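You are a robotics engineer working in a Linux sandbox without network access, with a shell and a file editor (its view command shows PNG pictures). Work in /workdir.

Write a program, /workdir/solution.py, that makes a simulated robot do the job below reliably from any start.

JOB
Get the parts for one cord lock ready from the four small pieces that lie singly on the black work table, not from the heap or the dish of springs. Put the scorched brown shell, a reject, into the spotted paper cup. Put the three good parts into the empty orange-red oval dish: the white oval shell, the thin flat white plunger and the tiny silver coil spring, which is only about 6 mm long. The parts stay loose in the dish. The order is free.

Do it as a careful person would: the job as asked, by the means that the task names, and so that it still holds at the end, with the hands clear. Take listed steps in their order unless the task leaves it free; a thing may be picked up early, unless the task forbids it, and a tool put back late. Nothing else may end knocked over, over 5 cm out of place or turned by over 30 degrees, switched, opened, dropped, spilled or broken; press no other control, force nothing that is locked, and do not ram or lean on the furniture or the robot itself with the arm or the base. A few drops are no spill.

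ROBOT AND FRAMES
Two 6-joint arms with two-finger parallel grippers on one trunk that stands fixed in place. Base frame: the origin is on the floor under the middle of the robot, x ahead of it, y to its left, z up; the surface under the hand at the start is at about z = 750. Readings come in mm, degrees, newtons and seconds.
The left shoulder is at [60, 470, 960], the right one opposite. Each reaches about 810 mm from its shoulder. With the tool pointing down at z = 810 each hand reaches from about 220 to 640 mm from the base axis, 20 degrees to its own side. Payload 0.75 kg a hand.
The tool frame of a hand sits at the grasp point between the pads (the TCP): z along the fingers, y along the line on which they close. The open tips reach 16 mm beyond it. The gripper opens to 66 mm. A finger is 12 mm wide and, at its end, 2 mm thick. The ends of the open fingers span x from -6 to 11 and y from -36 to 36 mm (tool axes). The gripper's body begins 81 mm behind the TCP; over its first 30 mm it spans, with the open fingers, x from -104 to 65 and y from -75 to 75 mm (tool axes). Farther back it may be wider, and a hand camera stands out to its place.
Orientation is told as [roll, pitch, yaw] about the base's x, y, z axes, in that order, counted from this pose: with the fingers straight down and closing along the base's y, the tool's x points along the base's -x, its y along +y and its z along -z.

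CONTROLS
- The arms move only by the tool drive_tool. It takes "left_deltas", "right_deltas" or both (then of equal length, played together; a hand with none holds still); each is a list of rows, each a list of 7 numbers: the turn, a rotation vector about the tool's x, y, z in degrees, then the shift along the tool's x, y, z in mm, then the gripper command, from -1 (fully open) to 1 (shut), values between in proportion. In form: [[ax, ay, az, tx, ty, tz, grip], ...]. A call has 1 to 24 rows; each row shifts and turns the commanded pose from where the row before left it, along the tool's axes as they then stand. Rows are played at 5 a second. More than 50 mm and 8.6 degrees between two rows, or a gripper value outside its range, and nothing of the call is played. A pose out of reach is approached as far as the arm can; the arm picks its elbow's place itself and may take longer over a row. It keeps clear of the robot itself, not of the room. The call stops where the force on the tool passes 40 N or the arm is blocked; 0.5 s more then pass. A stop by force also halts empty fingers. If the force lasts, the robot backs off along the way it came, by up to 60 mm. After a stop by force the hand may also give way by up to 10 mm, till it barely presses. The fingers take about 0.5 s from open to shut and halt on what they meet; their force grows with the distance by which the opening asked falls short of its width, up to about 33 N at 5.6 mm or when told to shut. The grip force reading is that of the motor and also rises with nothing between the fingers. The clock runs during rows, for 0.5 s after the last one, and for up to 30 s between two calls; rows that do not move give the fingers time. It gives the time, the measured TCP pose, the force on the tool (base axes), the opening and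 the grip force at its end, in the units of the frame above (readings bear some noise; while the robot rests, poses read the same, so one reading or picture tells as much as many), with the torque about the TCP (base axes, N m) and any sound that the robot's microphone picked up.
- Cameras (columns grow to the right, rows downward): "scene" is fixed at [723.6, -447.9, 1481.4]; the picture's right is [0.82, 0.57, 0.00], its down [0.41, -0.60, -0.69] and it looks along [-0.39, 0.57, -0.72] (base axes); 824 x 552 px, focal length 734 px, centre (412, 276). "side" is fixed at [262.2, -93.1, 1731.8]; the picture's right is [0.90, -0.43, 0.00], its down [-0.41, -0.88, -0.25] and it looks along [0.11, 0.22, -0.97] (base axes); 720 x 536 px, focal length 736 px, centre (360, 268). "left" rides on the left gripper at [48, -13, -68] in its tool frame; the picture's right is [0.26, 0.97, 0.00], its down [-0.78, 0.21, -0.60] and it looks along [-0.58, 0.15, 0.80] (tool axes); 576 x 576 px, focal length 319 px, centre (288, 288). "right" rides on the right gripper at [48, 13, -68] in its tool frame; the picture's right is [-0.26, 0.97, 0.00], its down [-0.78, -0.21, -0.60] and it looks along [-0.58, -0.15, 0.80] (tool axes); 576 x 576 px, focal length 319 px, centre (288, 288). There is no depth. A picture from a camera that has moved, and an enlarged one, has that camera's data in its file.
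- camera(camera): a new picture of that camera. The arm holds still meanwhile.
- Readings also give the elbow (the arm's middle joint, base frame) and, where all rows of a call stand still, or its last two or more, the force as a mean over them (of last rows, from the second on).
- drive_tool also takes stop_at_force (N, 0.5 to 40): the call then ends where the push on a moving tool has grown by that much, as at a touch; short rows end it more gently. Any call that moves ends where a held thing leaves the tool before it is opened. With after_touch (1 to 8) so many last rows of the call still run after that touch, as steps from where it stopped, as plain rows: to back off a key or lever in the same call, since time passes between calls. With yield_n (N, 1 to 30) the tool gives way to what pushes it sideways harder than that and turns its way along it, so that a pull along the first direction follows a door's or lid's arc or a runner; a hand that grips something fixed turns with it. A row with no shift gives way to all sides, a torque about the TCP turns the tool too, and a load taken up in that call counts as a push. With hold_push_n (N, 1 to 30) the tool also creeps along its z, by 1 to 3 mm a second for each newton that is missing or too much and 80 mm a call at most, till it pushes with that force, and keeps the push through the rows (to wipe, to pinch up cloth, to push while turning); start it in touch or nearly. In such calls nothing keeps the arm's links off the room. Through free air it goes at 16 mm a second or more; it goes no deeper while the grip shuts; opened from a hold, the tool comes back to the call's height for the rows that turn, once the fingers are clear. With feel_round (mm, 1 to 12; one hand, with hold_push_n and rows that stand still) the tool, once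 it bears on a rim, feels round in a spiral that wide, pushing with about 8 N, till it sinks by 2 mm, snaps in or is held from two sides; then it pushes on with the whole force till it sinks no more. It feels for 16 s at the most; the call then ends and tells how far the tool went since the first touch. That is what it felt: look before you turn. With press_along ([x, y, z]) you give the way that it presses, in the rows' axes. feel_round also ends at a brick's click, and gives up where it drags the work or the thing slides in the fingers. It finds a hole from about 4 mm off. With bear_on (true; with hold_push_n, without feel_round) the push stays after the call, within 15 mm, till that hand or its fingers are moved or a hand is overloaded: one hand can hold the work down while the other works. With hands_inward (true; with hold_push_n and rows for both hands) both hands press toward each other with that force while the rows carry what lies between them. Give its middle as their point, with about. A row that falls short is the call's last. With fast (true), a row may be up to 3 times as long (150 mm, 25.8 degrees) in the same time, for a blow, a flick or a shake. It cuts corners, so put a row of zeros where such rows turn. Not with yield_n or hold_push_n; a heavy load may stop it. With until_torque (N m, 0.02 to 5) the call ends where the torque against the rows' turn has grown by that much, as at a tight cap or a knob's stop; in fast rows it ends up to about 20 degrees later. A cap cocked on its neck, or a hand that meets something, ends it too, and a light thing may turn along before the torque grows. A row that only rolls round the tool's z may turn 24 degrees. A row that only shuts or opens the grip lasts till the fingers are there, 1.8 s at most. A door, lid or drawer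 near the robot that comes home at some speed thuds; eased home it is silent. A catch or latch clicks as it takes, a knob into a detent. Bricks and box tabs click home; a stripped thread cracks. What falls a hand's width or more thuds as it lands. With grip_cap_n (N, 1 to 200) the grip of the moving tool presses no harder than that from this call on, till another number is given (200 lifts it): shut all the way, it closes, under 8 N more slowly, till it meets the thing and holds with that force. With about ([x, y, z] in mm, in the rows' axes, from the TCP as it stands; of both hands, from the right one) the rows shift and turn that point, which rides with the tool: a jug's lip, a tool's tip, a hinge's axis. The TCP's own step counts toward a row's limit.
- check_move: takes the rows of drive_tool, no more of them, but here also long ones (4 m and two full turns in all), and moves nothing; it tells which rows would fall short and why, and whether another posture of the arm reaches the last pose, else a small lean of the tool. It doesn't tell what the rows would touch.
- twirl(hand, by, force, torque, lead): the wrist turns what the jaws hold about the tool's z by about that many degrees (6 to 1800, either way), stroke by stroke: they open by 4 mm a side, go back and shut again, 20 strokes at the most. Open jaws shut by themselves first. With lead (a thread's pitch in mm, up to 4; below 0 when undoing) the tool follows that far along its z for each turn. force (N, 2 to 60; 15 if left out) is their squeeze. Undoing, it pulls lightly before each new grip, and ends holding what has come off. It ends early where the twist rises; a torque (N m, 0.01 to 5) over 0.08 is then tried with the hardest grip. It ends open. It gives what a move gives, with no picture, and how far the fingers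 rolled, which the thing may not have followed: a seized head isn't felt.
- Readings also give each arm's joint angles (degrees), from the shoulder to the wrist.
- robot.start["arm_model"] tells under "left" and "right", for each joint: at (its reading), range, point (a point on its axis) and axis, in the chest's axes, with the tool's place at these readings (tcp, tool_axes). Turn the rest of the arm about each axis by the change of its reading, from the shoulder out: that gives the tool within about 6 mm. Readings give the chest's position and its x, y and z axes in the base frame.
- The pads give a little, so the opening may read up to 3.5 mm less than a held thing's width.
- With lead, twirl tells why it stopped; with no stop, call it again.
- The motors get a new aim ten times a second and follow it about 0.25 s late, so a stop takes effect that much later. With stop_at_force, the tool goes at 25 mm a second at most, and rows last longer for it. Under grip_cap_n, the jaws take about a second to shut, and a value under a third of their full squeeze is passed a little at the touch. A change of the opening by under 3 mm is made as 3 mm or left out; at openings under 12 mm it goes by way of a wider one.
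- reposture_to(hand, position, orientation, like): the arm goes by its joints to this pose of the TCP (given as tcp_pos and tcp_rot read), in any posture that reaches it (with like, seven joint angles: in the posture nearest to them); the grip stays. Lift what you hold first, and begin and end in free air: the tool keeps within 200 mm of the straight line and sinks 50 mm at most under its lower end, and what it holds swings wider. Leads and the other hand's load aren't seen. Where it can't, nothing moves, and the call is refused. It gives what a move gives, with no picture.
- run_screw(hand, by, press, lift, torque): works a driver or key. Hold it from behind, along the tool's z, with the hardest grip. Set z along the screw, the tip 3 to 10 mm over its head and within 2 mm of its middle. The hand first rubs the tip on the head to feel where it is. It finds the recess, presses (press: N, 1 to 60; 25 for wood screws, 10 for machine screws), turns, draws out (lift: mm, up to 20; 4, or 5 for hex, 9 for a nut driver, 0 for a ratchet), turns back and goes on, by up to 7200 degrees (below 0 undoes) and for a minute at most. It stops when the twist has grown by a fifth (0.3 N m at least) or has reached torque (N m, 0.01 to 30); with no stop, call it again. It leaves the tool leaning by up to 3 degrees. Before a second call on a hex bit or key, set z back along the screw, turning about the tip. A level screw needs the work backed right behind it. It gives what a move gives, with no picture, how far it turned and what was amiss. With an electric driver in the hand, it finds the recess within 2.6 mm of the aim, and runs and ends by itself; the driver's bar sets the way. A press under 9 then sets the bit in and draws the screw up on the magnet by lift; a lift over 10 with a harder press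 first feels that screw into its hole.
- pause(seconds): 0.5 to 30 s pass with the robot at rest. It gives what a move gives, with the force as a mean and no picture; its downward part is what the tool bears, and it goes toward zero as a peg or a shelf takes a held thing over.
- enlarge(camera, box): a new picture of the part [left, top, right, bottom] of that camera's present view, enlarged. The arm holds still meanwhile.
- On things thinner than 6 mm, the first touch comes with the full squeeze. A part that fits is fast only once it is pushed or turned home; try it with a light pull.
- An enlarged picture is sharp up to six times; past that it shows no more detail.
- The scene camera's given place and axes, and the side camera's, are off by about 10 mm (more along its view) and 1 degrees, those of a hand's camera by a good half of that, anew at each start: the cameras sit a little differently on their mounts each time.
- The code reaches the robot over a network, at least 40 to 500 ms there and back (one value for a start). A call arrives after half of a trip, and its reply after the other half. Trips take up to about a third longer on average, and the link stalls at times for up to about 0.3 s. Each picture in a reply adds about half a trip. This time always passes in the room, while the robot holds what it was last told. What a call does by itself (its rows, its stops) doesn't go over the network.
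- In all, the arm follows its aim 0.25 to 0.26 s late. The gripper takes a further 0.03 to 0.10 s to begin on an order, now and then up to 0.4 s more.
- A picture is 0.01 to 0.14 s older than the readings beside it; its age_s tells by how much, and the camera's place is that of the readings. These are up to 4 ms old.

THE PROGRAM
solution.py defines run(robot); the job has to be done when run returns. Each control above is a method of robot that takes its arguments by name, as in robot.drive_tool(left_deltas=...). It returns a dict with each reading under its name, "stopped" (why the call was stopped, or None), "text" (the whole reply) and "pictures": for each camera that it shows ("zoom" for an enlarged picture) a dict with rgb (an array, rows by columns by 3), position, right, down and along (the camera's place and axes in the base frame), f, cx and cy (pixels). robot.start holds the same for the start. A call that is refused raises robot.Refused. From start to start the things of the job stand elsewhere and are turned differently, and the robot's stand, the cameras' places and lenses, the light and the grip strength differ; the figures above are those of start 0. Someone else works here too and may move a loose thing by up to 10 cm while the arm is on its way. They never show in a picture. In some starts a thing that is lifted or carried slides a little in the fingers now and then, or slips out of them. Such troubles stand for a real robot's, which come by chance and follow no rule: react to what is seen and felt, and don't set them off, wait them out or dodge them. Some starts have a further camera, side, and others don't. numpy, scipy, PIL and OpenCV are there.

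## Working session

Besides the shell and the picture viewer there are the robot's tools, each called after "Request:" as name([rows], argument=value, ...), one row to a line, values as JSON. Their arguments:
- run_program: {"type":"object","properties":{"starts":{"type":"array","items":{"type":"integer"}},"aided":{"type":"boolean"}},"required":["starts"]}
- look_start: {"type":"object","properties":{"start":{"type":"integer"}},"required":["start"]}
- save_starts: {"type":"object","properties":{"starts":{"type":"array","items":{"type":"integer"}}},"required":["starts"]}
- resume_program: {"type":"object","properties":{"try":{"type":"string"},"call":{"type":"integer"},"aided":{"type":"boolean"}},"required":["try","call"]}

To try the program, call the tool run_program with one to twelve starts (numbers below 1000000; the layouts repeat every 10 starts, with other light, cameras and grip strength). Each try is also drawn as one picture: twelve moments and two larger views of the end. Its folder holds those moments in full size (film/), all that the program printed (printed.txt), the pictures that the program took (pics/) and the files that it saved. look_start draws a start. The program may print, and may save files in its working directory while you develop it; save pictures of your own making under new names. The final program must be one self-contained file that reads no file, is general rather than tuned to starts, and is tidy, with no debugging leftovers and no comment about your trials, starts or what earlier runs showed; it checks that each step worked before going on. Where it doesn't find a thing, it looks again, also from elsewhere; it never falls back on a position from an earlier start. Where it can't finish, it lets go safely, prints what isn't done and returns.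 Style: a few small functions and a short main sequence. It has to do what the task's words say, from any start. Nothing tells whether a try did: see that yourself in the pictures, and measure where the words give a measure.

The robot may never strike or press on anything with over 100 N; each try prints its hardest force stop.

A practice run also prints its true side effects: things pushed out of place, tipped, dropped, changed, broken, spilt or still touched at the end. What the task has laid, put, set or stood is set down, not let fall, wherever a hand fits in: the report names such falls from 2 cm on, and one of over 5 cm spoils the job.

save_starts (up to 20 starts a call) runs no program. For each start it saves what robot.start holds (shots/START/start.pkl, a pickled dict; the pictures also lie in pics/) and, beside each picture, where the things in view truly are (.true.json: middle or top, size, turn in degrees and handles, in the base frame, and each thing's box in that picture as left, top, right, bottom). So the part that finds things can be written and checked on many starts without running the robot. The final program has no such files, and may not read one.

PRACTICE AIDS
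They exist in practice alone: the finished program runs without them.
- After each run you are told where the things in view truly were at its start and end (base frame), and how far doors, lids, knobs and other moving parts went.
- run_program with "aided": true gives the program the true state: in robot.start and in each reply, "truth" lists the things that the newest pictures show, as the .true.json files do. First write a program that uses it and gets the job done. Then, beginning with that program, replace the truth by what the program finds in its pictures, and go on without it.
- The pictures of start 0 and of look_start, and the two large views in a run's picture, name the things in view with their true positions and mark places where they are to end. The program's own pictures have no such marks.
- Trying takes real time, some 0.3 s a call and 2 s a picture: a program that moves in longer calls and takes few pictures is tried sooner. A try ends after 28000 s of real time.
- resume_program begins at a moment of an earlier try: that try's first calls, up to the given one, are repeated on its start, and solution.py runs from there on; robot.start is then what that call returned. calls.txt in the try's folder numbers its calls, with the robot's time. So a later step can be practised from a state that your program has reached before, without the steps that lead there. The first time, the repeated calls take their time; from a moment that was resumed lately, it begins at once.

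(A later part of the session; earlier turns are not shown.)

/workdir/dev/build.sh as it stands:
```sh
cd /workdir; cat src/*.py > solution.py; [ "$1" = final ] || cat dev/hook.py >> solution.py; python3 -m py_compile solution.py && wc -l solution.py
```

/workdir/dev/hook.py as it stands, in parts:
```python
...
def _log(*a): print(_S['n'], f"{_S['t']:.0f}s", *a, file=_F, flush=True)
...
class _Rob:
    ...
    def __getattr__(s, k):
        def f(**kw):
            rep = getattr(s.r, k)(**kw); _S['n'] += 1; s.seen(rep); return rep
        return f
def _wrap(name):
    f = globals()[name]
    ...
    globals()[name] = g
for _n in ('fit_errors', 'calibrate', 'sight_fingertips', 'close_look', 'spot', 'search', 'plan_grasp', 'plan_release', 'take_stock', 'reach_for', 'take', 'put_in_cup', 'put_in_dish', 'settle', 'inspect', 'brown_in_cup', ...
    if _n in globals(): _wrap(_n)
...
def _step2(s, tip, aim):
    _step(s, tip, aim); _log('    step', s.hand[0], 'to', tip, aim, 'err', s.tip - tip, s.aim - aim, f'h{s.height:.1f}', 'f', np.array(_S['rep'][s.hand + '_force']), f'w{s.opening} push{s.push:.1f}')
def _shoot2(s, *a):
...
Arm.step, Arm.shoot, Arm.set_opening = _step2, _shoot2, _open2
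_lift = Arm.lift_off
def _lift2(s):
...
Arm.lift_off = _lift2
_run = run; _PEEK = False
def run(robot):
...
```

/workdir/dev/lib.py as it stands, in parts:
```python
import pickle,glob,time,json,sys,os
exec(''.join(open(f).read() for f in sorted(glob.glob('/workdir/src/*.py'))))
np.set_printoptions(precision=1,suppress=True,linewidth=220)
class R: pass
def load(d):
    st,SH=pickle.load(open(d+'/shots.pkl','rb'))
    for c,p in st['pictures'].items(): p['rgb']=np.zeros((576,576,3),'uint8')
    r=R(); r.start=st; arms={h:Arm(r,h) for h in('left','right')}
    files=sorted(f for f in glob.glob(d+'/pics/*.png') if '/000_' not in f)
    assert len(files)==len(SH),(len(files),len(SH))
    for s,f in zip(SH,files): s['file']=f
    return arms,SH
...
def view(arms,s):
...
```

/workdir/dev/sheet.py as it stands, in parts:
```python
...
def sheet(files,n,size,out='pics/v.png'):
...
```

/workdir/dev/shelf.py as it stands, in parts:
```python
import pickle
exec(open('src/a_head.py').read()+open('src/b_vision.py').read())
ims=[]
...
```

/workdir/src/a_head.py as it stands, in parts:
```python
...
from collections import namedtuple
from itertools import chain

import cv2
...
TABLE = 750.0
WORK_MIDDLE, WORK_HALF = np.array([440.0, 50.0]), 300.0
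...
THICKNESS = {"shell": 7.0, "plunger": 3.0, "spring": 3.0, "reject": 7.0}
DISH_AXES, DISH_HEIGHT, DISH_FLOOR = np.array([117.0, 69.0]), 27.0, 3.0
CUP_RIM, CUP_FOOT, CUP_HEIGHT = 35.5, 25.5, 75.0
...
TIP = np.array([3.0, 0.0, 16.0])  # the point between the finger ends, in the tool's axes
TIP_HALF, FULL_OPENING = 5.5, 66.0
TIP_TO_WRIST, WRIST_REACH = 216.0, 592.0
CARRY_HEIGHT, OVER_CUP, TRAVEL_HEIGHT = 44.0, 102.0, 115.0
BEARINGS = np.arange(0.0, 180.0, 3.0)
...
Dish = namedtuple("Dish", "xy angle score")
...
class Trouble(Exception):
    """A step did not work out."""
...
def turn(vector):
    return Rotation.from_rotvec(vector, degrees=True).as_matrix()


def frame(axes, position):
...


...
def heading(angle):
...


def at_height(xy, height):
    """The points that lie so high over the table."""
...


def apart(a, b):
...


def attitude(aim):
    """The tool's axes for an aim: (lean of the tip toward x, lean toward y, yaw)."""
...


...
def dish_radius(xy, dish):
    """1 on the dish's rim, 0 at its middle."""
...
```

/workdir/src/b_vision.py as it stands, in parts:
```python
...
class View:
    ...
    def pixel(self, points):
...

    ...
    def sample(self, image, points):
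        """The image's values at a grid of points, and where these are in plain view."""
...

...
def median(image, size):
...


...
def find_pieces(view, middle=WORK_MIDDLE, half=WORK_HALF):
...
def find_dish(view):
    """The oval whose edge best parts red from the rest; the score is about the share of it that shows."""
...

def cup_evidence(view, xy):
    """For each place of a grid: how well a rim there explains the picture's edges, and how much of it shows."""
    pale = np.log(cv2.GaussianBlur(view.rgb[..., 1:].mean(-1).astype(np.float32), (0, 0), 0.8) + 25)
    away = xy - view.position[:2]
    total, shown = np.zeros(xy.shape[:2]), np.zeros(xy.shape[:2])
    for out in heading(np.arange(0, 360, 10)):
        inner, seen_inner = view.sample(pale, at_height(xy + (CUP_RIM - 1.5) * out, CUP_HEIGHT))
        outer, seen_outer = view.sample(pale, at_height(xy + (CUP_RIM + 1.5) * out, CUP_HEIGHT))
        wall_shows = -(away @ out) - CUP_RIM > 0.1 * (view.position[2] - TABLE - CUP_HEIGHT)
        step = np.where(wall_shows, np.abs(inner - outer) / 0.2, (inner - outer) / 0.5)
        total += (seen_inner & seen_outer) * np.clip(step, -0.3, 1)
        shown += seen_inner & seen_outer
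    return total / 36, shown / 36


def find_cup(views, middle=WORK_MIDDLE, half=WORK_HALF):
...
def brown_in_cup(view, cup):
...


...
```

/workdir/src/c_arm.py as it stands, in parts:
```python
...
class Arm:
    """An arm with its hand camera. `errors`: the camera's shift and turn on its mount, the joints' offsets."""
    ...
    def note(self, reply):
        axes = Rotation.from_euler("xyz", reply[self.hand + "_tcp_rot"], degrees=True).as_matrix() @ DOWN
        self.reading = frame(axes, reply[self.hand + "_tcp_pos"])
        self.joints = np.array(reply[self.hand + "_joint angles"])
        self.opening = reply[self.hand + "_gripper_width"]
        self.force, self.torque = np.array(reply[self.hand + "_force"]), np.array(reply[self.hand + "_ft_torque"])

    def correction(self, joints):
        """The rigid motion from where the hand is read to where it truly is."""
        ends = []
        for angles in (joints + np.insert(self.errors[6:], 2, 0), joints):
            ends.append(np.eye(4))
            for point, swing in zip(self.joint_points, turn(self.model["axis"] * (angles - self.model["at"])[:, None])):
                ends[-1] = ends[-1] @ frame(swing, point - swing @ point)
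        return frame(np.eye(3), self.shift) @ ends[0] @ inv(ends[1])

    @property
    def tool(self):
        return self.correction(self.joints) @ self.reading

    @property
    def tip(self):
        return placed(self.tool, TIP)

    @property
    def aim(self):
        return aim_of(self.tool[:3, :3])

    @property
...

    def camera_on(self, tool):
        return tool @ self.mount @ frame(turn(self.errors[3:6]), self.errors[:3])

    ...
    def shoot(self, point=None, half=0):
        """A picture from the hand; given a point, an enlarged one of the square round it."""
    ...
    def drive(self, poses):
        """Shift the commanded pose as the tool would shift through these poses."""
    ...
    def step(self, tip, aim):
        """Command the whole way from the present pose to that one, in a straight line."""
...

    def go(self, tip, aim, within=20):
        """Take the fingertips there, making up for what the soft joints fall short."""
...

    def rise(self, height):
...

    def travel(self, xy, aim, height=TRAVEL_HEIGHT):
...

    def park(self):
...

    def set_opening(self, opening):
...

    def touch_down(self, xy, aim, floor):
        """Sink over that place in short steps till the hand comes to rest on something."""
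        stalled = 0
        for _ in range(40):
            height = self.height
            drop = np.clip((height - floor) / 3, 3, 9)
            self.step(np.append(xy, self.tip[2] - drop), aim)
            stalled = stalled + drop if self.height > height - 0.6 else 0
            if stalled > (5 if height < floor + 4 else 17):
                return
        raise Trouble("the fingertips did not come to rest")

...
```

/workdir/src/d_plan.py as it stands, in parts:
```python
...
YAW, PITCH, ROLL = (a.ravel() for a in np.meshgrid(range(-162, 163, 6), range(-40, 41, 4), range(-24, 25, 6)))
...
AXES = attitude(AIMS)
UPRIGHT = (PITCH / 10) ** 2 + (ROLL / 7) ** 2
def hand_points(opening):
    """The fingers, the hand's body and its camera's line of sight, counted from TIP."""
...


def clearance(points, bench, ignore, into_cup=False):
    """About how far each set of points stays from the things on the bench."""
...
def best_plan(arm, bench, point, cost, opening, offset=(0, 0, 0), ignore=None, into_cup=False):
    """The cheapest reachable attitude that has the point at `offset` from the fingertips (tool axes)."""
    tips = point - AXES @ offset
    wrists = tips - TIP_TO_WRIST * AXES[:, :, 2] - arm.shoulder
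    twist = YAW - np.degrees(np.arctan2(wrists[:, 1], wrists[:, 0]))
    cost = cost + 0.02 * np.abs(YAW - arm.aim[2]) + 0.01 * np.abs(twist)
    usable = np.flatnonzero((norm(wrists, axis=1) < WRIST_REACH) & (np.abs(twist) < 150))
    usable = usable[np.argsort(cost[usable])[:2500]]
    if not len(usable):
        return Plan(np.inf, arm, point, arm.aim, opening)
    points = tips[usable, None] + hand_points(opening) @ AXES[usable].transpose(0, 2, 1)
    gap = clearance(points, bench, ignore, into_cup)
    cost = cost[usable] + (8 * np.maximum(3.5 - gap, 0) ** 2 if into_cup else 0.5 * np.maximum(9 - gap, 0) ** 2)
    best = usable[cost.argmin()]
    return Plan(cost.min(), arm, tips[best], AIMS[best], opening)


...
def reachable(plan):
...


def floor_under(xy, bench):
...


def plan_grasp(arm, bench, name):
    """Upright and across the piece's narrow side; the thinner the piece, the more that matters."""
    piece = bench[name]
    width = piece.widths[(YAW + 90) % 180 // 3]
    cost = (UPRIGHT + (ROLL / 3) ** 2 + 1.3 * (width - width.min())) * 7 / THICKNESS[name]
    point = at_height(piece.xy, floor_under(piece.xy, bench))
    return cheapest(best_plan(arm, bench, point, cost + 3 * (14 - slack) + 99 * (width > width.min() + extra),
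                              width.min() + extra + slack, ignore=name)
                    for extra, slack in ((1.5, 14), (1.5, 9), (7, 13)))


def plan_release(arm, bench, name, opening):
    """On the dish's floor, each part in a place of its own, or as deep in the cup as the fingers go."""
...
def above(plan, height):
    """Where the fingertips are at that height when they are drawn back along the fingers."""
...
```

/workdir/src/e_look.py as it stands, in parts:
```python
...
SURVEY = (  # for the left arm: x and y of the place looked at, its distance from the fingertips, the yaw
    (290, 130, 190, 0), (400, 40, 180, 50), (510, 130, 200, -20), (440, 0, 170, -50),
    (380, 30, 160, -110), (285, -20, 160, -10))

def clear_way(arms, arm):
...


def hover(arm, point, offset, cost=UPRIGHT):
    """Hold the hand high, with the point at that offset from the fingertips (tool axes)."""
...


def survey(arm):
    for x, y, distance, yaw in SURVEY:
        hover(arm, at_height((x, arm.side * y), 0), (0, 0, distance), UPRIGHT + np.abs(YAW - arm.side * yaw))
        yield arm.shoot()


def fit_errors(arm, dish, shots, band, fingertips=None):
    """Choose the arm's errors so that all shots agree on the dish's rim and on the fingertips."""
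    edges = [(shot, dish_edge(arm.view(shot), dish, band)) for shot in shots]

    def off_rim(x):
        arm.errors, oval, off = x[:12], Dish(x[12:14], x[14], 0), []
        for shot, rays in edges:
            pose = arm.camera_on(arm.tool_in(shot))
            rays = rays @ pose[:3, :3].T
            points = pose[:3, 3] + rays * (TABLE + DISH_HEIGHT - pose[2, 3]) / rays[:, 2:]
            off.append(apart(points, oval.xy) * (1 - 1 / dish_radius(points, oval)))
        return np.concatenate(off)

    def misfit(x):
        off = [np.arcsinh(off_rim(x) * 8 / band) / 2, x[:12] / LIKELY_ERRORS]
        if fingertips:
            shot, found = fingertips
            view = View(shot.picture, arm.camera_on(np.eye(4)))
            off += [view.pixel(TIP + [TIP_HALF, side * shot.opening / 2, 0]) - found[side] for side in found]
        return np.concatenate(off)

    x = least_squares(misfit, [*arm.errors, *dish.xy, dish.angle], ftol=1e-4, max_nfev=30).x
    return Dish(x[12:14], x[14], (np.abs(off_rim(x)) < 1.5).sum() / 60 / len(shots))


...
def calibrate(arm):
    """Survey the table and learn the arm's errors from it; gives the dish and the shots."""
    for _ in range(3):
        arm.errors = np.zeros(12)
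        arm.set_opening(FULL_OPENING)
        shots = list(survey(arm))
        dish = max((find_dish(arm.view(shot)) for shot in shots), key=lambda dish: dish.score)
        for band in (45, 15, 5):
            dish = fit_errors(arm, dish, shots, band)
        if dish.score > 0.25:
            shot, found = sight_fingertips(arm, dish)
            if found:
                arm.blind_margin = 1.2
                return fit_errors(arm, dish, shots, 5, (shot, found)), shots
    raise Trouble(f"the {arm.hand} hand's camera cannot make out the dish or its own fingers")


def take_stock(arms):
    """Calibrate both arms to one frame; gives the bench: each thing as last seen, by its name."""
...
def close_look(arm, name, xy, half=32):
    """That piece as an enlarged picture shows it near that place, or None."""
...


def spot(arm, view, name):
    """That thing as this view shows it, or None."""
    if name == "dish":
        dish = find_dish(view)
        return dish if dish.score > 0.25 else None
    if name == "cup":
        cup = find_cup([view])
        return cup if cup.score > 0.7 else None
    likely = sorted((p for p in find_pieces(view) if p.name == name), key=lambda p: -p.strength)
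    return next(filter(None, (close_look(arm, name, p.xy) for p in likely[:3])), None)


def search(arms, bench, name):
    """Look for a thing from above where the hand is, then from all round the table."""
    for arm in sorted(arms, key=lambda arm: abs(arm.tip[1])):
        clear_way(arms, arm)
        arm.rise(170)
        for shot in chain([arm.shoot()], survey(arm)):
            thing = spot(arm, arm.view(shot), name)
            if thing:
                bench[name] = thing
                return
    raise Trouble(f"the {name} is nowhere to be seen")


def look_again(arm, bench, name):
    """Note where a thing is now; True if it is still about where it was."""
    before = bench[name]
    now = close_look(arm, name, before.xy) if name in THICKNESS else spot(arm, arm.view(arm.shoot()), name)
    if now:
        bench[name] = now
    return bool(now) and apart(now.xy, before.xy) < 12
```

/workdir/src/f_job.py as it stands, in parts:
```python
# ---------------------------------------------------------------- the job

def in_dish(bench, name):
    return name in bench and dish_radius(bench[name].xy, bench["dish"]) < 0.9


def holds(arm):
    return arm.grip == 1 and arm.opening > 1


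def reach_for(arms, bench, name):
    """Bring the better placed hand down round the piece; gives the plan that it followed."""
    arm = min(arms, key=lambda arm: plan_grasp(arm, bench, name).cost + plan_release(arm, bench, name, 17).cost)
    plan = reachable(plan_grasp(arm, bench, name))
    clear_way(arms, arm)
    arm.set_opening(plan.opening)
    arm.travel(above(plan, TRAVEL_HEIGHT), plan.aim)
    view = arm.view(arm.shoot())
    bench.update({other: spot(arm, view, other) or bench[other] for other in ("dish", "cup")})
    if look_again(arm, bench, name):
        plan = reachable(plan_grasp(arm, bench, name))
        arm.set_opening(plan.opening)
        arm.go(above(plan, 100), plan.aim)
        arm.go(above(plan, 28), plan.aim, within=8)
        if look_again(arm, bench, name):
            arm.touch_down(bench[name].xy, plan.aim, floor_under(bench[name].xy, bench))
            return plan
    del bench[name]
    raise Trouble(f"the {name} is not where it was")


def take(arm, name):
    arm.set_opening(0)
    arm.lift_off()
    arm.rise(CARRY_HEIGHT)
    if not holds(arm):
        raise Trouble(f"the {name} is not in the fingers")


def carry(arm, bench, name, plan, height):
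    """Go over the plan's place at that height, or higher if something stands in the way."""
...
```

```bash
cd /workdir && cat dev/t3.py; cat dev/sheet.py; grep -B1 "spot . cup\|spot left cup\|spot right cup" runs/007_start9/log.txt | grep -v "^--" | cut -c1-150 | tail -40; grep "plan_release . reject\|plan_release left reject" runs/007_start9/log.txt runs/007_start0/log.txt | cut -c1-170 | sort -u -k5 | head
```

```text
exec(open('dev/lib.py').read())
sys.path.insert(0,'dev'); from sheet import sheet
ims=[]
for d in ('007_start0','007_start2','007_start9'):
    arms,SH=load('runs/'+d); print({h:(a.model['axis'][:2]) for h,a in arms.items()}) if d=='007_start0' else 0
    k=0
    for s in SH:
        if s['args'] or s['hand']!='left' or s['margin']>2: continue
        v=view(arms,s); T=s['truth']
        if apart(v.position,T['cup'])>130: continue
        c=find_cup([v]); im=v.rgb[...,::-1].copy()
        for p in v.pixel(at_height(c.xy+CUP_RIM*heading(np.arange(0,360,20)),75)): cv2.circle(im,tuple(int(x) for x in np.clip(p,-99,999)),2,(0,255,0),-1)
        im[cv2.morphologyEx(v.free,cv2.MORPH_GRADIENT,np.ones((3,3)))>0]=(255,255,0)
        cv2.putText(im,f"{d[-6:]} {s['n']} {c.score:.2f} {c.xy-T['cup'][:2]}",(5,560),0,0.8,(0,255,255),2); ims.append(im); k+=1
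        if k==4: break
sheet(ims,4,430)
import sys,cv2,numpy as np,glob,os
def sheet(files,n,size,out='pics/v.png'):
    ims=[]
    for f in files:
        im=cv2.imread(f) if isinstance(f,str) else f
        k=size/max(im.shape[:2]); im=cv2.resize(im,None,fx=k,fy=k,interpolation=cv2.INTER_AREA)
        im=np.pad(im,((0,size-im.shape[0]),(0,size-im.shape[1]),(0,0)))
        if isinstance(f,str): cv2.putText(im,os.path.basename(f)[:-4],(3,size-5),0,0.45,(0,255,255),1)
        ims.append(im)
    while len(ims)%n: ims.append(ims[0]*0)
    cv2.imwrite(out,np.vstack([np.hstack(ims[i:i+n]) for i in range(0,len(ims),n)]))
if __name__=='__main__': sheet(sys.argv[3:],int(sys.argv[1]),int(sys.argv[2]))
702 775s     shot l 96
702 775s spot left cup -> None cpu0.3
705 778s     shot l 97
705 778s spot left cup -> cup[610.4  37.2]  s1.00 err[-6.6 -4.8] cpu0.3
736 812s spot left dish -> dish[ 632. -112.] 164 s0.29 err[202. -47.] cpu0.2
736 812s spot left cup -> cup[608.8  38.4]  s0.83 err[-8.2 -3.6] cpu0.3
762 838s     shot l 101
762 838s spot left cup -> None cpu0.3
764 840s     shot l 102
764 840s spot left cup -> cup[610.   37.2]  s1.00 err[-7.  -4.8] cpu0.2
766 842s     shot l 103
766 842s spot left cup -> None cpu0.4
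769 845s     shot l 104
769 845s spot left cup -> cup[610.4  36.8]  s1.00 err[-6.6 -5.2] cpu0.3
772 848s     shot l 105
772 848s spot left cup -> None cpu0.3
775 851s     shot l 106
775 851s spot left cup -> cup[610.4  37.2]  s1.00 err[-6.6 -4.8] cpu0.3
778 855s     shot l 107
778 855s spot left cup -> None cpu0.2
781 858s     shot l 108
781 858s spot left cup -> cup[610.4  37.2]  s1.00 err[-6.6 -4.8] cpu0.3
810 889s spot left dish -> dish[ 632. -112.] 164 s0.28 err[202. -47.] cpu0.2
810 889s spot left cup -> cup[611.6  37.6]  s0.84 err[-5.4 -4.4] cpu0.3
839 918s     shot l 112
839 918s spot left cup -> None cpu0.3
841 920s     shot l 113
841 920s spot left cup -> cup[610.8  37.6]  s0.89 err[-6.2 -4.4] cpu0.3
844 924s     shot l 114
844 924s spot left cup -> None cpu0.2
847 927s     shot l 115
847 927s spot left cup -> cup[610.4  38.4]  s0.90 err[-6.6 -3.6] cpu0.3
850 930s     shot l 116
850 930s spot left cup -> None cpu0.3
853 933s     shot l 117
853 933s spot left cup -> cup[610.8  38. ]  s0.89 err[-6.2 -4. ] cpu0.3
856 936s     shot l 118
856 936s spot left cup -> None cpu0.3
859 939s     shot l 119
859 939s spot left cup -> cup[610.4  38.8]  s0.89 err[-6.6 -3.2] cpu0.3
runs/007_start0/log.txt:400 405s plan_release left reject 17 -> plan left c26.1 tip[ 384.4 -115.1  803.1] aim[ 19.4 -14.1 -36. ] o22.0 cpu0.3
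runs/007_start0/log.txt:524 547s plan_release left reject 17 -> plan left c27.3 tip[ 405.5 -127.   803.7] aim[ 18.7 -20.8 -48. ] o22.0 cpu0.2
runs/007_start9/log.txt:587 654s plan_release left reject 17 -> plan left c31.6 tip[619.7  33.  807.7] aim[ 32.9 -14.6 -24. ] o22.0 cpu0.1
runs/007_start9/log.txt:656 727s plan_release left reject 17 -> plan left c31.6 tip[619.7  33.8 807.7] aim[ 32.9 -14.6 -24. ] o22.0 cpu0.1
runs/007_start9/log.txt:512 575s plan_release left reject 17 -> plan left c31.6 tip[620.1  33.  807.7] aim[ 32.9 -14.6 -24. ] o22.0 cpu0.1
runs/007_start9/log.txt:436 490s plan_release left reject 17 -> plan left c32.1 tip[618.5  31.4 807.7] aim[ 32.9 -14.6 -24. ] o22.0 cpu0.1
runs/007_start9/log.txt:538 602s plan_release left reject 19.2 -> plan left c35.4 tip[613.5  34.7 812.4] aim[ 25.9 -18.8 -36. ] o24.2 cpu0.1
runs/007_start9/log.txt:683 755s plan_release left reject 19.2 -> plan left c35.4 tip[613.5  35.1 812.4] aim[ 25.9 -18.8 -36. ] o24.2 cpu0.1
runs/007_start9/log.txt:465 525s plan_release left reject 19.2 -> plan left c35.4 tip[613.9  33.9 812.4] aim[ 25.9 -18.8 -36. ] o24.2 cpu0.1
runs/007_start9/log.txt:759 835s plan_release left reject 19.2 -> plan left c35.5 tip[613.9  34.7 812.4] aim[ 25.9 -18.8 -36. ] o24.2 cpu0.1
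```

```bash
cd /workdir && cat > dev/t3.py <<'E'
exec(open('dev/lib.py').read())
sys.path.insert(0,'dev'); from sheet import sheet
ims=[]
for d,idx in (('007_start9',(96,97,101,102,112,113)),('007_start0',None)):
    arms,SH=load('runs/'+d)
    if idx is None: idx=[i for i,s in enumerate(SH) if not s['args'] and s['n']>400][:6]
    for i in idx:
        s=SH[i]; v=view(arms,s); T=s['truth']
        c=find_cup([v],T['cup'][:2],20); im=v.rgb[...,::-1].copy()
        for p in v.pixel(at_height(c.xy+CUP_RIM*heading(np.arange(0,360,20)),75)): cv2.circle(im,tuple(int(x) for x in np.clip(p,-99,999)),2,(0,255,0),-1)
        im[cv2.morphologyEx(v.free,cv2.MORPH_GRADIENT,np.ones((3,3)))>0]=(255,255,0)
        cv2.putText(im,f"{d[-6:]} {s['n']} {c.score:.2f} {c.xy-T['cup'][:2]}",(5,560),0,0.8,(0,255,255),2); ims.append(im)
sheet(ims,4,430)
E
python3 dev/t3.py
```

```text
(no output)
```

View /workdir/pics/v.png

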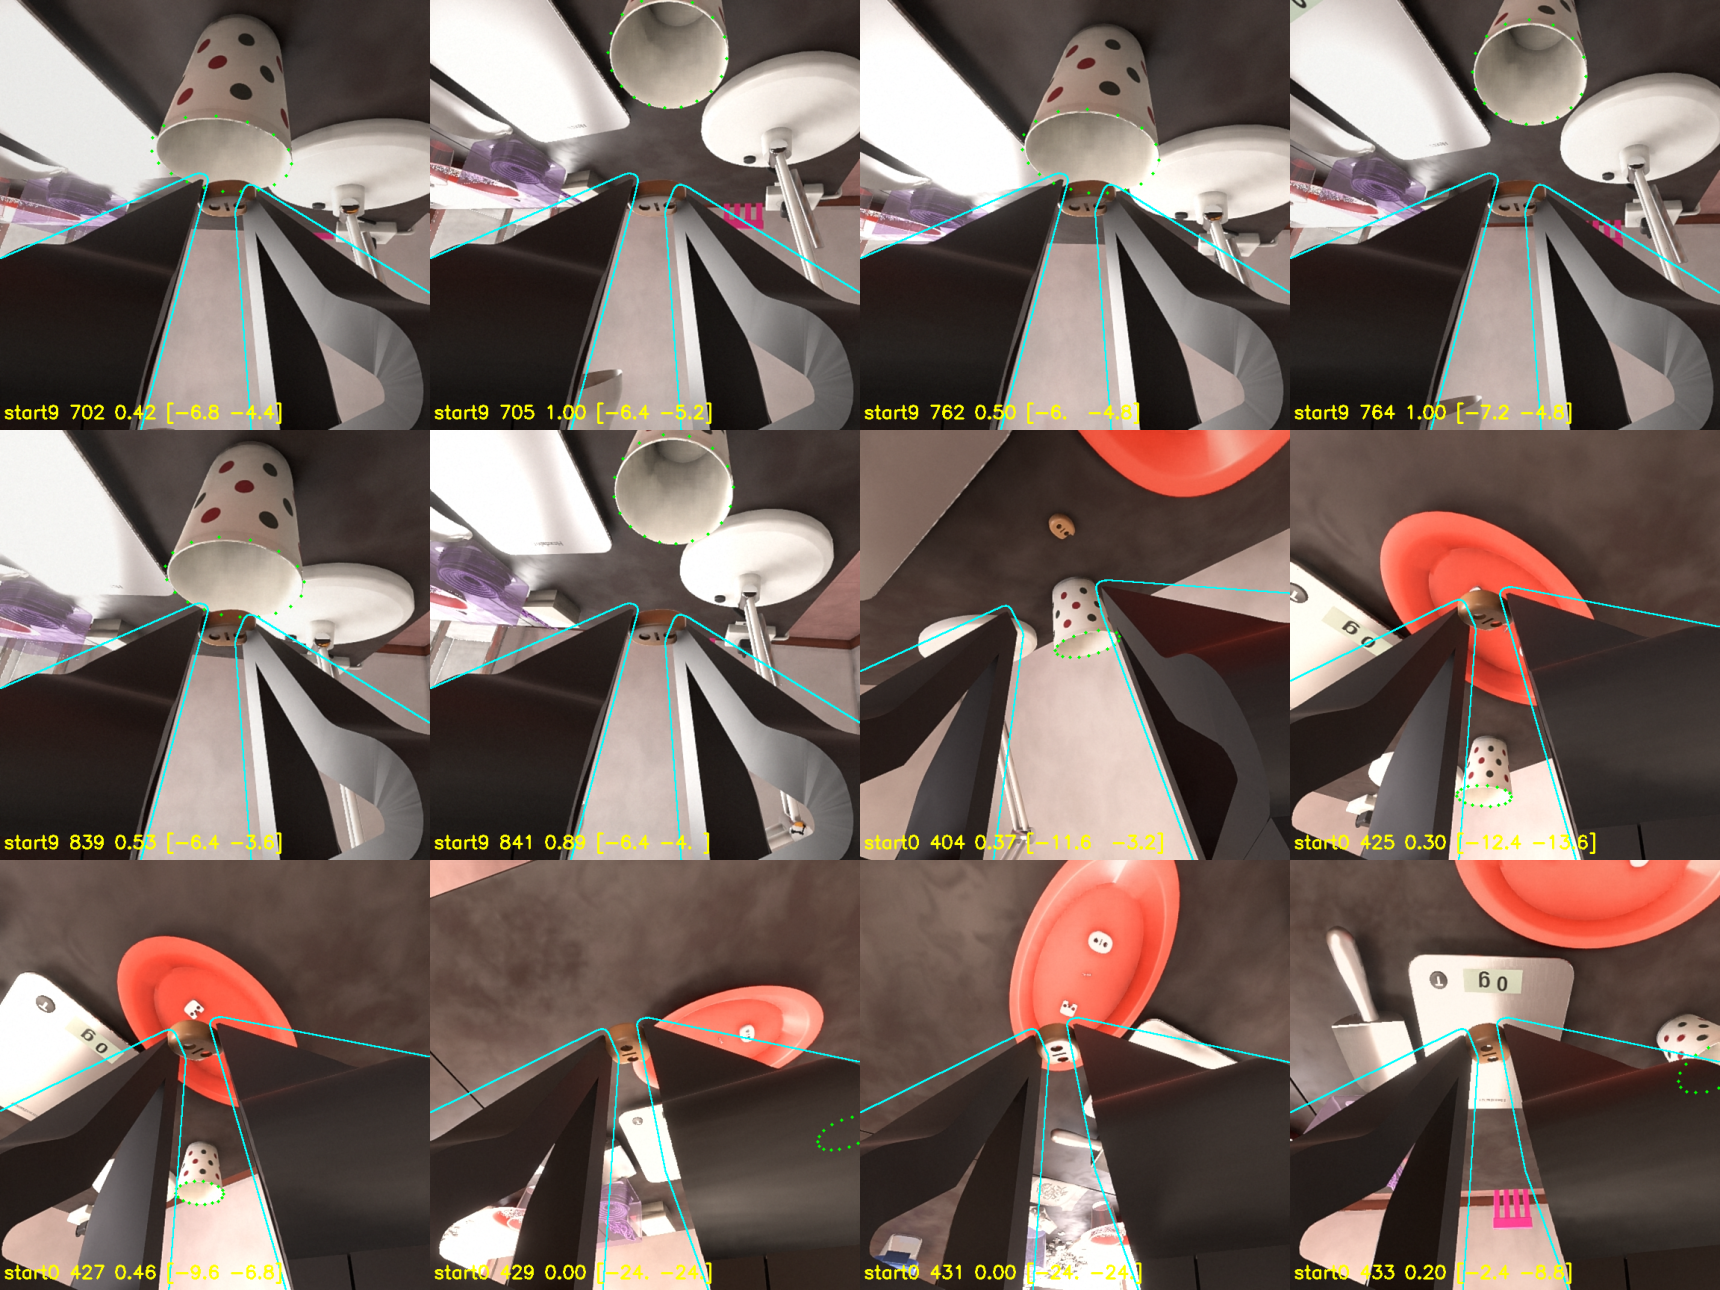

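```bash
cd /workdir && python3 - <<'E'
exec(open('dev/lib.py').read())
T=json.load(open(sorted(glob.glob('shots/9/pics/*scene*.true.json'))[0]))
for t in (T if isinstance(T,list) else T['things']):
    if 'cup' in t['name'] or 'dish' in t['name'] or 'lamp' in t['name'] or 'scale' in t['name']: print({k:v for k,v in t.items() if k!='box'})
for d,idx in (('007_start9',(96,97,101,102,112,113)),('007_start2',None)):
    arms,SH=load('runs/'+d)
    if idx is None: idx=[i for i,s in enumerate(SH) if not s['args'] and s['margin']<2 and s['hand']=='left' and apart(view(arms,s).position,s['truth']['cup'])<90][-4:]
    for i in idx:
        s=SH[i]; v=view(arms,s); out=[]
        for CUP_RIM in (33.5,34.5,35.5,36.5):
            best=(0,)
            for CUP_HEIGHT in range(61,88,2):
                c=find_cup([v],s['truth']['cup'][:2],16); best=max(best,(round(float(c.score),2),CUP_HEIGHT,tuple((c.xy-s['truth']['cup'][:2]).round(1).tolist())))
            out.append(best)
        print(d,s['n'],int(v.position[2]-750),out)
E
```

```text
{'name': 'spotted paper cup', 'centre': [617.0, 42.0, 788.0], 'size': [72.0, 70.0, 75.0], 'yaw': -177.0, 'tilt': 0, 'foot_top_z': [750.0, 825.0]}
{'name': 'orange dish', 'centre': [430.0, -70.0, 763.0], 'size': [234.0, 138.0, 27.0], 'yaw': 90.0, 'tilt': 0, 'foot_top_z': [750.0, 777.0]}
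{'name': 'bench scale tare button', 'centre': [534.0, -185.0, 769.0], 'handles': [[534.0, -185.0, 771.0]], 'moves': 'slides', 'axis': [0.0, 0.0, -1.0], 'now': -0.0, 'shut_open': [0.0, 2.0]}
{'name': 'bench scale', 'centre': [620.0, -130.0, 759.0], 'size': [170.0, 220.0, 18.0], 'yaw': -90.0, 'tilt': 0, 'foot_top_z': [750.0, 768.0]}
007_start9 702 136 [(0.47, 85, (17.6, -13.2)), (0.44, 85, (17.6, -14.0)), (0.45, 73, (-4.8, -6.4)), (0.46, 87, (17.2, -13.6))]
007_start9 705 206 [(1.0, 85, (-13.2, -1.6)), (1.0, 81, (-10.4, -3.2)), (1.0, 77, (-7.6, -4.0)), (1.0, 73, (-4.4, -6.0))]
007_start9 762 148 [(0.49, 79, (-11.6, -2.4)), (0.5, 77, (-8.8, -3.6)), (0.5, 75, (-6.0, -4.8)), (0.5, 73, (-3.6, -6.0))]
007_start9 764 210 [(1.0, 85, (-13.6, -1.2)), (1.0, 81, (-10.8, -2.8)), (1.0, 77, (-8.0, -4.4)), (1.0, 75, (-6.0, -5.2))]
007_start9 839 142 [(0.56, 77, (-10.8, -2.4)), (0.56, 75, (-7.6, -3.2)), (0.56, 73, (-4.4, -4.0)), (0.56, 71, (-1.2, -4.8))]
007_start9 841 204 [(0.89, 83, (-12.8, -2.8)), (0.89, 79, (-9.6, -3.6)), (0.89, 75, (-6.4, -4.0)), (0.89, 73, (-4.4, -4.8))]
007_start2 605 220 [(0.78, 85, (4.8, -1.6)), (0.78, 81, (3.6, -1.2)), (0.78, 77, (2.4, -0.8)), (0.78, 73, (0.8, -0.8))]
007_start2 634 191 [(1.0, 87, (-3.6, 2.4)), (1.0, 83, (-2.8, 2.0)), (1.0, 81, (-1.6, 1.6)), (1.0, 77, (-0.8, 0.8))]
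007_start2 655 243 [(1.0, 87, (-2.4, 0.4)), (1.0, 87, (-2.0, 0.8)), (1.0, 85, (-1.6, 1.2)), (1.0, 79, (-1.6, 1.6))]
```

```bash
cd /workdir && cat > dev/t6.py <<'E'
exec(open('dev/lib.py').read())
def rim_shows(view, dish):
    around = heading(np.arange(0, 360, 3))[:, None]
    own = around * (DISH_AXES + np.array([[-9], [9]]))
    red, seen = view.sample(view.rgb[..., 0].astype(np.float32), at_height(dish.xy + own @ heading([dish.angle, dish.angle + 90]), DISH_HEIGHT))
    red = red[seen.all(1)]
    return len(red), round(float(((red[:, 0] > 170) & (red[:, 0] > red[:, 1] + 40)).mean()), 2) if len(red) else 0
for d in ('007_start0','007_start2','007_start9'):
    arms,SH=load('runs/'+d); k=0
    for s in SH:
        if s['args'] or s['margin']>2 or s['opening']>20: continue
        v=view(arms,s); T=s['truth']
        if v.position[2]>750+165 or apart(v.position,T['dish'])>100: continue
        a={'007_start0':96,'007_start2':92,'007_start9':90}[d]
        xy=T['dish'][:2]+{'007_start0':(0,-5),'007_start2':(1,2),'007_start9':(-4,-4)}[d]
        sh=[max(rim_shows(v,Dish(xy+r*heading(b),a,0))[1] for b in range(0,360,30)) for r in (15,25,40,70)]
        print(d,s['n'],s['hand'],int(v.position[2]-750),rim_shows(v,Dish(xy,a,0)),sh); k+=1
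        if k>9: break
E
python3 dev/t6.py
```

```text
007_start0 65 left 122 (31, 1.0) [1.0, 0.69, 0.36, 0.24]
007_start2 66 left 141 (27, 1.0) [0.81, 0.44, 0.36, 0.2]
007_start2 72 left 124 (25, 1.0) [0.71, 0.62, 0.62, 0.6]
007_start2 78 left 124 (27, 1.0) [0.68, 0.67, 0.83, 0.67]
007_start2 84 left 125 (26, 1.0) [0.71, 0.62, 0.62, 0.6]
007_start2 184 left 141 (28, 1.0) [0.71, 0.5, 0.42, 0.2]
007_start2 190 left 122 (25, 1.0) [0.71, 0.62, 0.57, 0.6]
007_start2 196 left 125 (26, 1.0) [0.71, 0.67, 0.56, 0.6]
007_start2 202 left 124 (24, 1.0) [0.71, 0.58, 0.57, 0.6]
007_start2 258 left 141 (28, 1.0) [0.75, 0.47, 0.42, 0.19]
007_start2 264 left 122 (25, 1.0) [0.73, 0.55, 0.67, 0.6]
007_start9 81 left 129 (42, 0.9) [0.85, 0.61, 0.41, 0.21]
007_start9 406 right 124 (15, 1.0) [0.67, 0.73, 0.42, 0.22]
007_start9 412 right 124 (13, 1.0) [0.8, 0.42, 0.37, 0.11]
```

```bash
cd /workdir && cp -r src src_v1 && python3 - <<'E'
import re
def sub(f,a,b):
    s=open(f).read(); assert s.count(a)==1,(f,a,s.count(a)); open(f,'w').write(s.replace(a,b))
def cut(f,a,b,new):
    s=open(f).read(); i=s.index(a); j=s.index(b,i) if b else len(s); open(f,'w').write(s[:i]+new+s[j:])
A,B,C,D,E_,F=['src/'+n for n in ('a_head.py','b_vision.py','c_arm.py','d_plan.py','e_look.py','f_job.py')]
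sub(A,'27.0, 3.0','27.0, 4.0')
sub(A,'CARRY_HEIGHT, OVER_CUP, TRAVEL_HEIGHT = 44.0, 102.0, 115.0','CARRY_HEIGHT, OVER_CUP, TRAVEL_HEIGHT, CUP_SIGHT = 44.0, 102.0, 115.0, 160.0')
sub(B,'def cup_evidence(','''def dish_unmoved(view, dish):
    """Whether the picture is bright just inside the rim, and darker outside it, where the rim should be."""
    own = heading(np.arange(0, 360, 3))[:, None] * (DISH_AXES + [[-9], [9]])
    points = at_height(dish.xy + own @ heading([dish.angle, dish.angle + 90]), DISH_HEIGHT)
    red, seen = view.sample(view.rgb[..., 0].astype(np.float32), points)
    inside, outside = red[seen.all(1)].T
    return ((inside > 150) & (inside > outside + 30)).sum() >= 0.66 * len(inside)


def cup_evidence(''')
sub(C,'''        self.opening = reply[self.hand + "_gripper_width"]
        self.force, self.torque = np.array(reply[self.hand + "_force"]), np.array(reply[self.hand + "_ft_torque"])
''','''        self.opening, self.push = reply[self.hand + "_gripper_width"], reply[self.hand + "_force"][2]
''')
cut(C,'    @property\n    def lift_axis','    def camera_on','''    @property
    def holds(self):
        return self.grip == 1 and self.opening > 1

''')
cut(C,'    def touch_down','\n\n\0' if 0 else None,'''    def sink(self, xy, aim, floor, gap=-np.inf):
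        """Go down over that place in short steps till the hand is within that gap of the floor, or touches."""
        friction = []
        for _ in range(40):
            height = self.height
            if height < floor + gap:
                return
            drop = np.clip((height - floor) / 3, 2.5, 9)
            self.step(np.append(xy, self.tip[2] - drop), aim)
            if self.height < height - 0.6 * drop:
                friction.append(self.push)
            elif self.push > (np.median(friction) + 3 if friction else 14):
                return self.raise_shoulder(lambda: self.push < 2.5)
        raise Trouble("the fingertips did not come to rest")

    def raise_shoulder(self, enough):
        """Move the shoulder alone: it gives way last, so in a straight rise the wrist would drag the fingers."""
        axis = turn(self.model["axis"][0] * (self.joints[0] - self.model["at"][0])) @ -self.model["axis"][1]
        swing = turn(0.4 * axis)
        for _ in range(14):
            if not enough():
                self.drive([self.reading, frame(swing, self.shoulder - swing @ self.shoulder) @ self.reading])

    def lift_off(self):
        resting = self.height
        self.raise_shoulder(lambda: self.height > resting + 1)


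''')
sub(D,'''    cost = cost + 0.02 * np.abs(YAW - arm.aim[2]) + 0.01 * np.abs(twist)
    usable = np.flatnonzero((norm(wrists, axis=1) < WRIST_REACH) & (np.abs(twist) < 150))
''','''    slack = WRIST_REACH - norm(wrists, axis=1)
    cost = cost + 0.02 * np.abs(YAW - arm.aim[2]) + 0.01 * np.abs(twist) + 0.004 * np.maximum(47 - slack, 0) ** 2
    usable = np.flatnonzero((slack > 0) & (np.abs(twist) < 160))
''')
sub(D,'''    best = usable[cost.argmin()]
''','''    cost[gap < -4] = np.inf
    best = usable[cost.argmin()]
''')
sub(D,'1.3 * (width - width.min())','1.6 * (width - width.min())')
sub(E_,'''    (290, 130, 190, 0), (400, 40, 180, 50), (510, 130, 200, -20), (440, 0, 170, -50),
    (380, 30, 160, -110), (285, -20, 160, -10))''','''    (290, 130, 190, 0), (400, 40, 180, 50), (580, 190, 210, 20), (500, 110, 200, -20), (440, 0, 170, -50),
    (380, 30, 160, -110), (285, -20, 160, -10))''')
cut(E_,'def survey(','def fit_errors','''def survey(arm, first=None):
    """Shots from all round the table, with the fingers out of the way; first of that place, if one is given."""
    arm.set_opening(FULL_OPENING)
    extra = [] if first is None else [(first[0], arm.side * first[1], 200, yaw) for yaw in (-30, 60, -120)]
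    for x, y, distance, yaw in [*extra, *SURVEY]:
        point = at_height((x, arm.side * y), 0)
        if apart(point, arm.shoulder) < 740:
            hover(arm, point, (0, 0, distance), UPRIGHT + np.abs(YAW - arm.side * yaw))
            yield arm.shoot()


''')
sub(E_,'''        arm.set_opening(FULL_OPENING)
        shots = list''','''        shots = list''')
cut(E_,'def spot(',None,'''def spot(arm, view, name):
    """That thing as this view shows it, or None."""
    if name == "dish":
        dish = find_dish(view)
        return dish if dish.score > 0.42 else None
    if name == "cup":
        cup = find_cup([view])
        return cup if cup.score > 0.78 else None
    likely = sorted((p for p in find_pieces(view) if p.name == name), key=lambda p: -p.strength)
    return next(filter(None, (close_look(arm, name, p.xy) for p in likely[:3])), None)


def search(arms, bench, name):
    """Look for a thing from over its last known place, then from all round the table."""
    last = bench[name].xy if name in bench else WORK_MIDDLE
    for arm in sorted(arms, key=lambda arm: apart(arm.shoulder, last)):
        clear_way(arms, arm)
        for shot in survey(arm, last):
            thing = spot(arm, arm.view(shot), name)
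            if thing:
                bench[name] = thing
                return
    raise Trouble(f"the {name} is nowhere to be seen")


def look_again(arm, bench, name):
    """Note where a piece is now; False if it is no longer near its last known place."""
    piece = close_look(arm, name, bench[name].xy)
    bench[name] = piece or bench[name]
    return bool(piece)


def look_into(arms, bench, name):
    """Hold a camera squarely over the dish or the cup and note where that stands; gives the arm and its view."""
    for _ in range(3):
        known = bench[name]
        arm = min(arms, key=lambda arm: apart(arm.shoulder, known.xy) + (name == "dish") * abs(arm.tip[1]))
        clear_way(arms, arm)
        arm.set_opening(FULL_OPENING)
        if name == "dish":
            hover(arm, at_height(known.xy, 0), (10, 0, 170), UPRIGHT + 30 * heading(YAW - known.angle)[:, 0] ** 2)
        else:
            sight = AXES @ ([-15, 0, 150] + TIP - arm.mount[:3, 3])
            slant = norm(sight[:, :2], axis=1) / norm(sight[0])
            hover(arm, at_height(known.xy, 0), (-15, 0, 150), 0.2 * UPRIGHT + 60 * slant)
        view = arm.view(arm.shoot())
        seen = spot(arm, view, name)
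        if seen:
            bench[name] = seen
            if apart(seen.xy, known.xy) < 20:
                return arm, view
        else:
            search(arms, bench, name)
    raise Trouble(f"the {name} does not show from above")


''')
open(F,'w').write('''# ---------------------------------------------------------------- the job

def in_place(arms, bench, name):
    """Look whether the piece lies where it belongs."""
    if name == "reject":
        view = look_into(arms, bench, "cup")[1]
        return brown_in_cup(view, bench["cup"])

    def in_dish():
        return name in bench and dish_radius(bench[name].xy, bench["dish"]) < 0.9

    arm = look_into(arms, bench, "dish")[0]
    return in_dish() and look_again(arm, bench, name) and in_dish()


def reach_for(arms, bench, name):
    """Bring the better placed hand down round the piece; gives the plan that it followed."""
    arm = min(arms, key=lambda arm: plan_grasp(arm, bench, name).cost + plan_release(arm, bench, name, 17).cost)
    clear_way(arms, arm)
    plan = reachable(plan_grasp(arm, bench, name))
    arm.set_opening(plan.opening)
    arm.travel(above(plan, TRAVEL_HEIGHT), plan.aim)
    if look_again(arm, bench, name):
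        plan = reachable(plan_grasp(arm, bench, name))
        arm.set_opening(plan.opening)
        arm.go(above(plan, 100), plan.aim)
        arm.go(above(plan, 28), plan.aim, within=8)
        if look_again(arm, bench, name) and apart(bench[name].xy, plan.tip) < 10:
            arm.sink(bench[name].xy, plan.aim, floor_under(bench[name].xy, bench))
            return plan
    raise Trouble(f"the {name} is not where it was")


def take(arm, name):
    arm.set_opening(0)
    arm.lift_off()
    arm.rise(CARRY_HEIGHT)
    if not arm.holds:
        raise Trouble(f"the {name} is not in the fingers")


def carry(arm, bench, name, plan, height):
    """Go over the plan's place at that height, or higher if something stands in the way."""
    shares = np.linspace(0, 1, 20)[:, None]
    tips = arm.tip + shares * (above(plan, height) - arm.tip)
    axes = attitude(arm.aim + shares * (plan.aim - arm.aim))
    swept = at_height(tips, height)[:, None] + hand_points(arm.opening) @ axes.transpose(0, 2, 1)
    if clearance(swept, bench, name).min() < 10:
        height = max(height, OVER_CUP)
    arm.travel(above(plan, height), plan.aim, height)


def set_down(arm, bench, plan):
    arm.sink(plan.tip[:2], plan.aim, floor_under(plan.tip, bench), gap=4)
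    arm.set_opening(plan.opening)
    arm.lift_off()


def put_in_dish(arm, bench, name):
    plan = reachable(plan_release(arm, bench, name, arm.opening))
    carry(arm, bench, name, plan, CARRY_HEIGHT)
    if not dish_unmoved(arm.view(arm.shoot()), bench["dish"]):
        raise Trouble("the dish is not where it was")
    set_down(arm, bench, plan)


def put_in_cup(arm, bench, name):
    carry(arm, bench, name, reachable(plan_release(arm, bench, name, arm.opening)), CUP_SIGHT)
    cup = find_cup([arm.view(arm.shoot())], bench["cup"].xy, 12)
    if cup.score < 0.55:
        raise Trouble("the cup is not where it was")
    bench["cup"] = cup
    plan = reachable(plan_release(arm, bench, name, arm.opening))
    for height in np.linspace(OVER_CUP, plan.tip[2] - TABLE, 7):
        arm.go(above(plan, height), plan.aim, within=4)
    arm.set_opening(plan.opening)
    arm.lift_off()
    arm.go(above(plan, TRAVEL_HEIGHT), plan.aim)


def move(arms, bench, name):
    """Take a piece to where it belongs; if that fails while it is held, lay it back."""
    grasp = reach_for(arms, bench, name)
    arm = grasp.arm
    try:
        take(arm, name)
        (put_in_cup if name == "reject" else put_in_dish)(arm, bench, name)
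    finally:
        if arm.holds:
            carry(arm, bench, name, grasp, CARRY_HEIGHT)
            set_down(arm, bench, grasp)
        bench[name] = bench[name]._replace(xy=arm.tip[:2])
        arm.rise(TRAVEL_HEIGHT)


def settle(arms, bench, name):
    """Work on one piece till it is seen in its place; False if that does not come about."""
    lost = name not in bench
    for _ in range(6):
        try:
            if in_place(arms, bench, name):
                return True
            if lost:
                search(arms, bench, name)
                if name != "reject" and in_place(arms, bench, name):
                    return True
            lost = True
            move(arms, bench, name)
        except Trouble as trouble:
            print(f"With the {name}: {trouble}.")
    return False


def run(robot):
    arms, undone = [Arm(robot, "right"), Arm(robot, "left")], list(THICKNESS)
    try:
        bench = take_stock(arms)
        for _ in range(2):  # the second round makes sure that everything has stayed in place
            undone = [name for name in THICKNESS if not settle(arms, bench, name)]
    except (Trouble, robot.Refused) as trouble:
        print(f"Giving up: {trouble}.")
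    for arm in arms:
        arm.park()
    print("Not in place: " + ", ".join(undone) if undone else "All four pieces are in place.")
''')
sub('src/a_head.py','from itertools import chain\n','')
sub('dev/hook.py',"'inspect', 'brown_in_cup', 'put_back', 'is_in_place'","'in_place', 'brown_in_cup', 'dish_unmoved', 'look_into', 'find_cup'")
sub('dev/hook.py',"f'w{s.opening} push{s.push:.1f}')","f'w{s.opening}')")
cut('dev/hook.py','_lift = Arm.lift_off','_run = run','''_lift = Arm.raise_shoulder
def _lift2(s, e):
    t = s.tip; n = _S['n']; _lift(s, e); _log('    lift', s.tip - t, _S['n'] - n, f'push{s.push:.1f}')
Arm.raise_shoulder = _lift2
''')
sub('dev/hook.py',"rep = getattr(s.r, k)(**kw); _S['n'] += 1; s.seen(rep); return rep","rep = getattr(s.r, k)(**kw); _S['n'] += 1; s.seen(rep)\n            if rep.get('stopped'): _log('STOPPED', rep['stopped'][:200])\n            return rep")
E
sh dev/build.sh
```

```text
900 solution.py
```

```bash
cd /workdir && cat > dev/ed.py <<'E'
def sub(f,a,b):
    s=open(f).read(); assert s.count(a)==1,(f,a,s.count(a)); open(f,'w').write(s.replace(a,b))
def cut(f,a,b,new):
    s=open(f).read(); i=s.index(a); j=s.index(b,i) if b else len(s); open(f,'w').write(s[:i]+new+s[j:])
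A,B,C,D,E_,F=['src/'+n for n in ('a_head.py','b_vision.py','c_arm.py','d_plan.py','e_look.py','f_job.py')]
E
python3 - <<'E'
exec(open('dev/ed.py').read())
cut(F,'def in_place','def reach_for','''def in_dish(bench, name):
    return name in bench and dish_radius(bench[name].xy, bench["dish"]) < 0.9


def in_place(arms, bench, name):
    """Look whether the piece lies where it belongs."""
    arm, view = look_into(arms, bench, "cup" if name == "reject" else "dish")
    if name == "reject":
        return brown_in_cup(view, bench["cup"])
    return in_dish(bench, name) and look_again(arm, bench, name) and in_dish(bench, name)


''')
cut(F,'    lost = name not in bench','        except Trouble as trouble:\n            print(f"With','''    for attempt in range(6):
        try:
            if in_place(arms, bench, name):
                return True
            if attempt or name not in bench:
                search(arms, bench, name)
            if name == "reject" or not in_dish(bench, name):
                move(arms, bench, name)
''')
E
sh dev/build.sh
```

```text
896 solution.py
```

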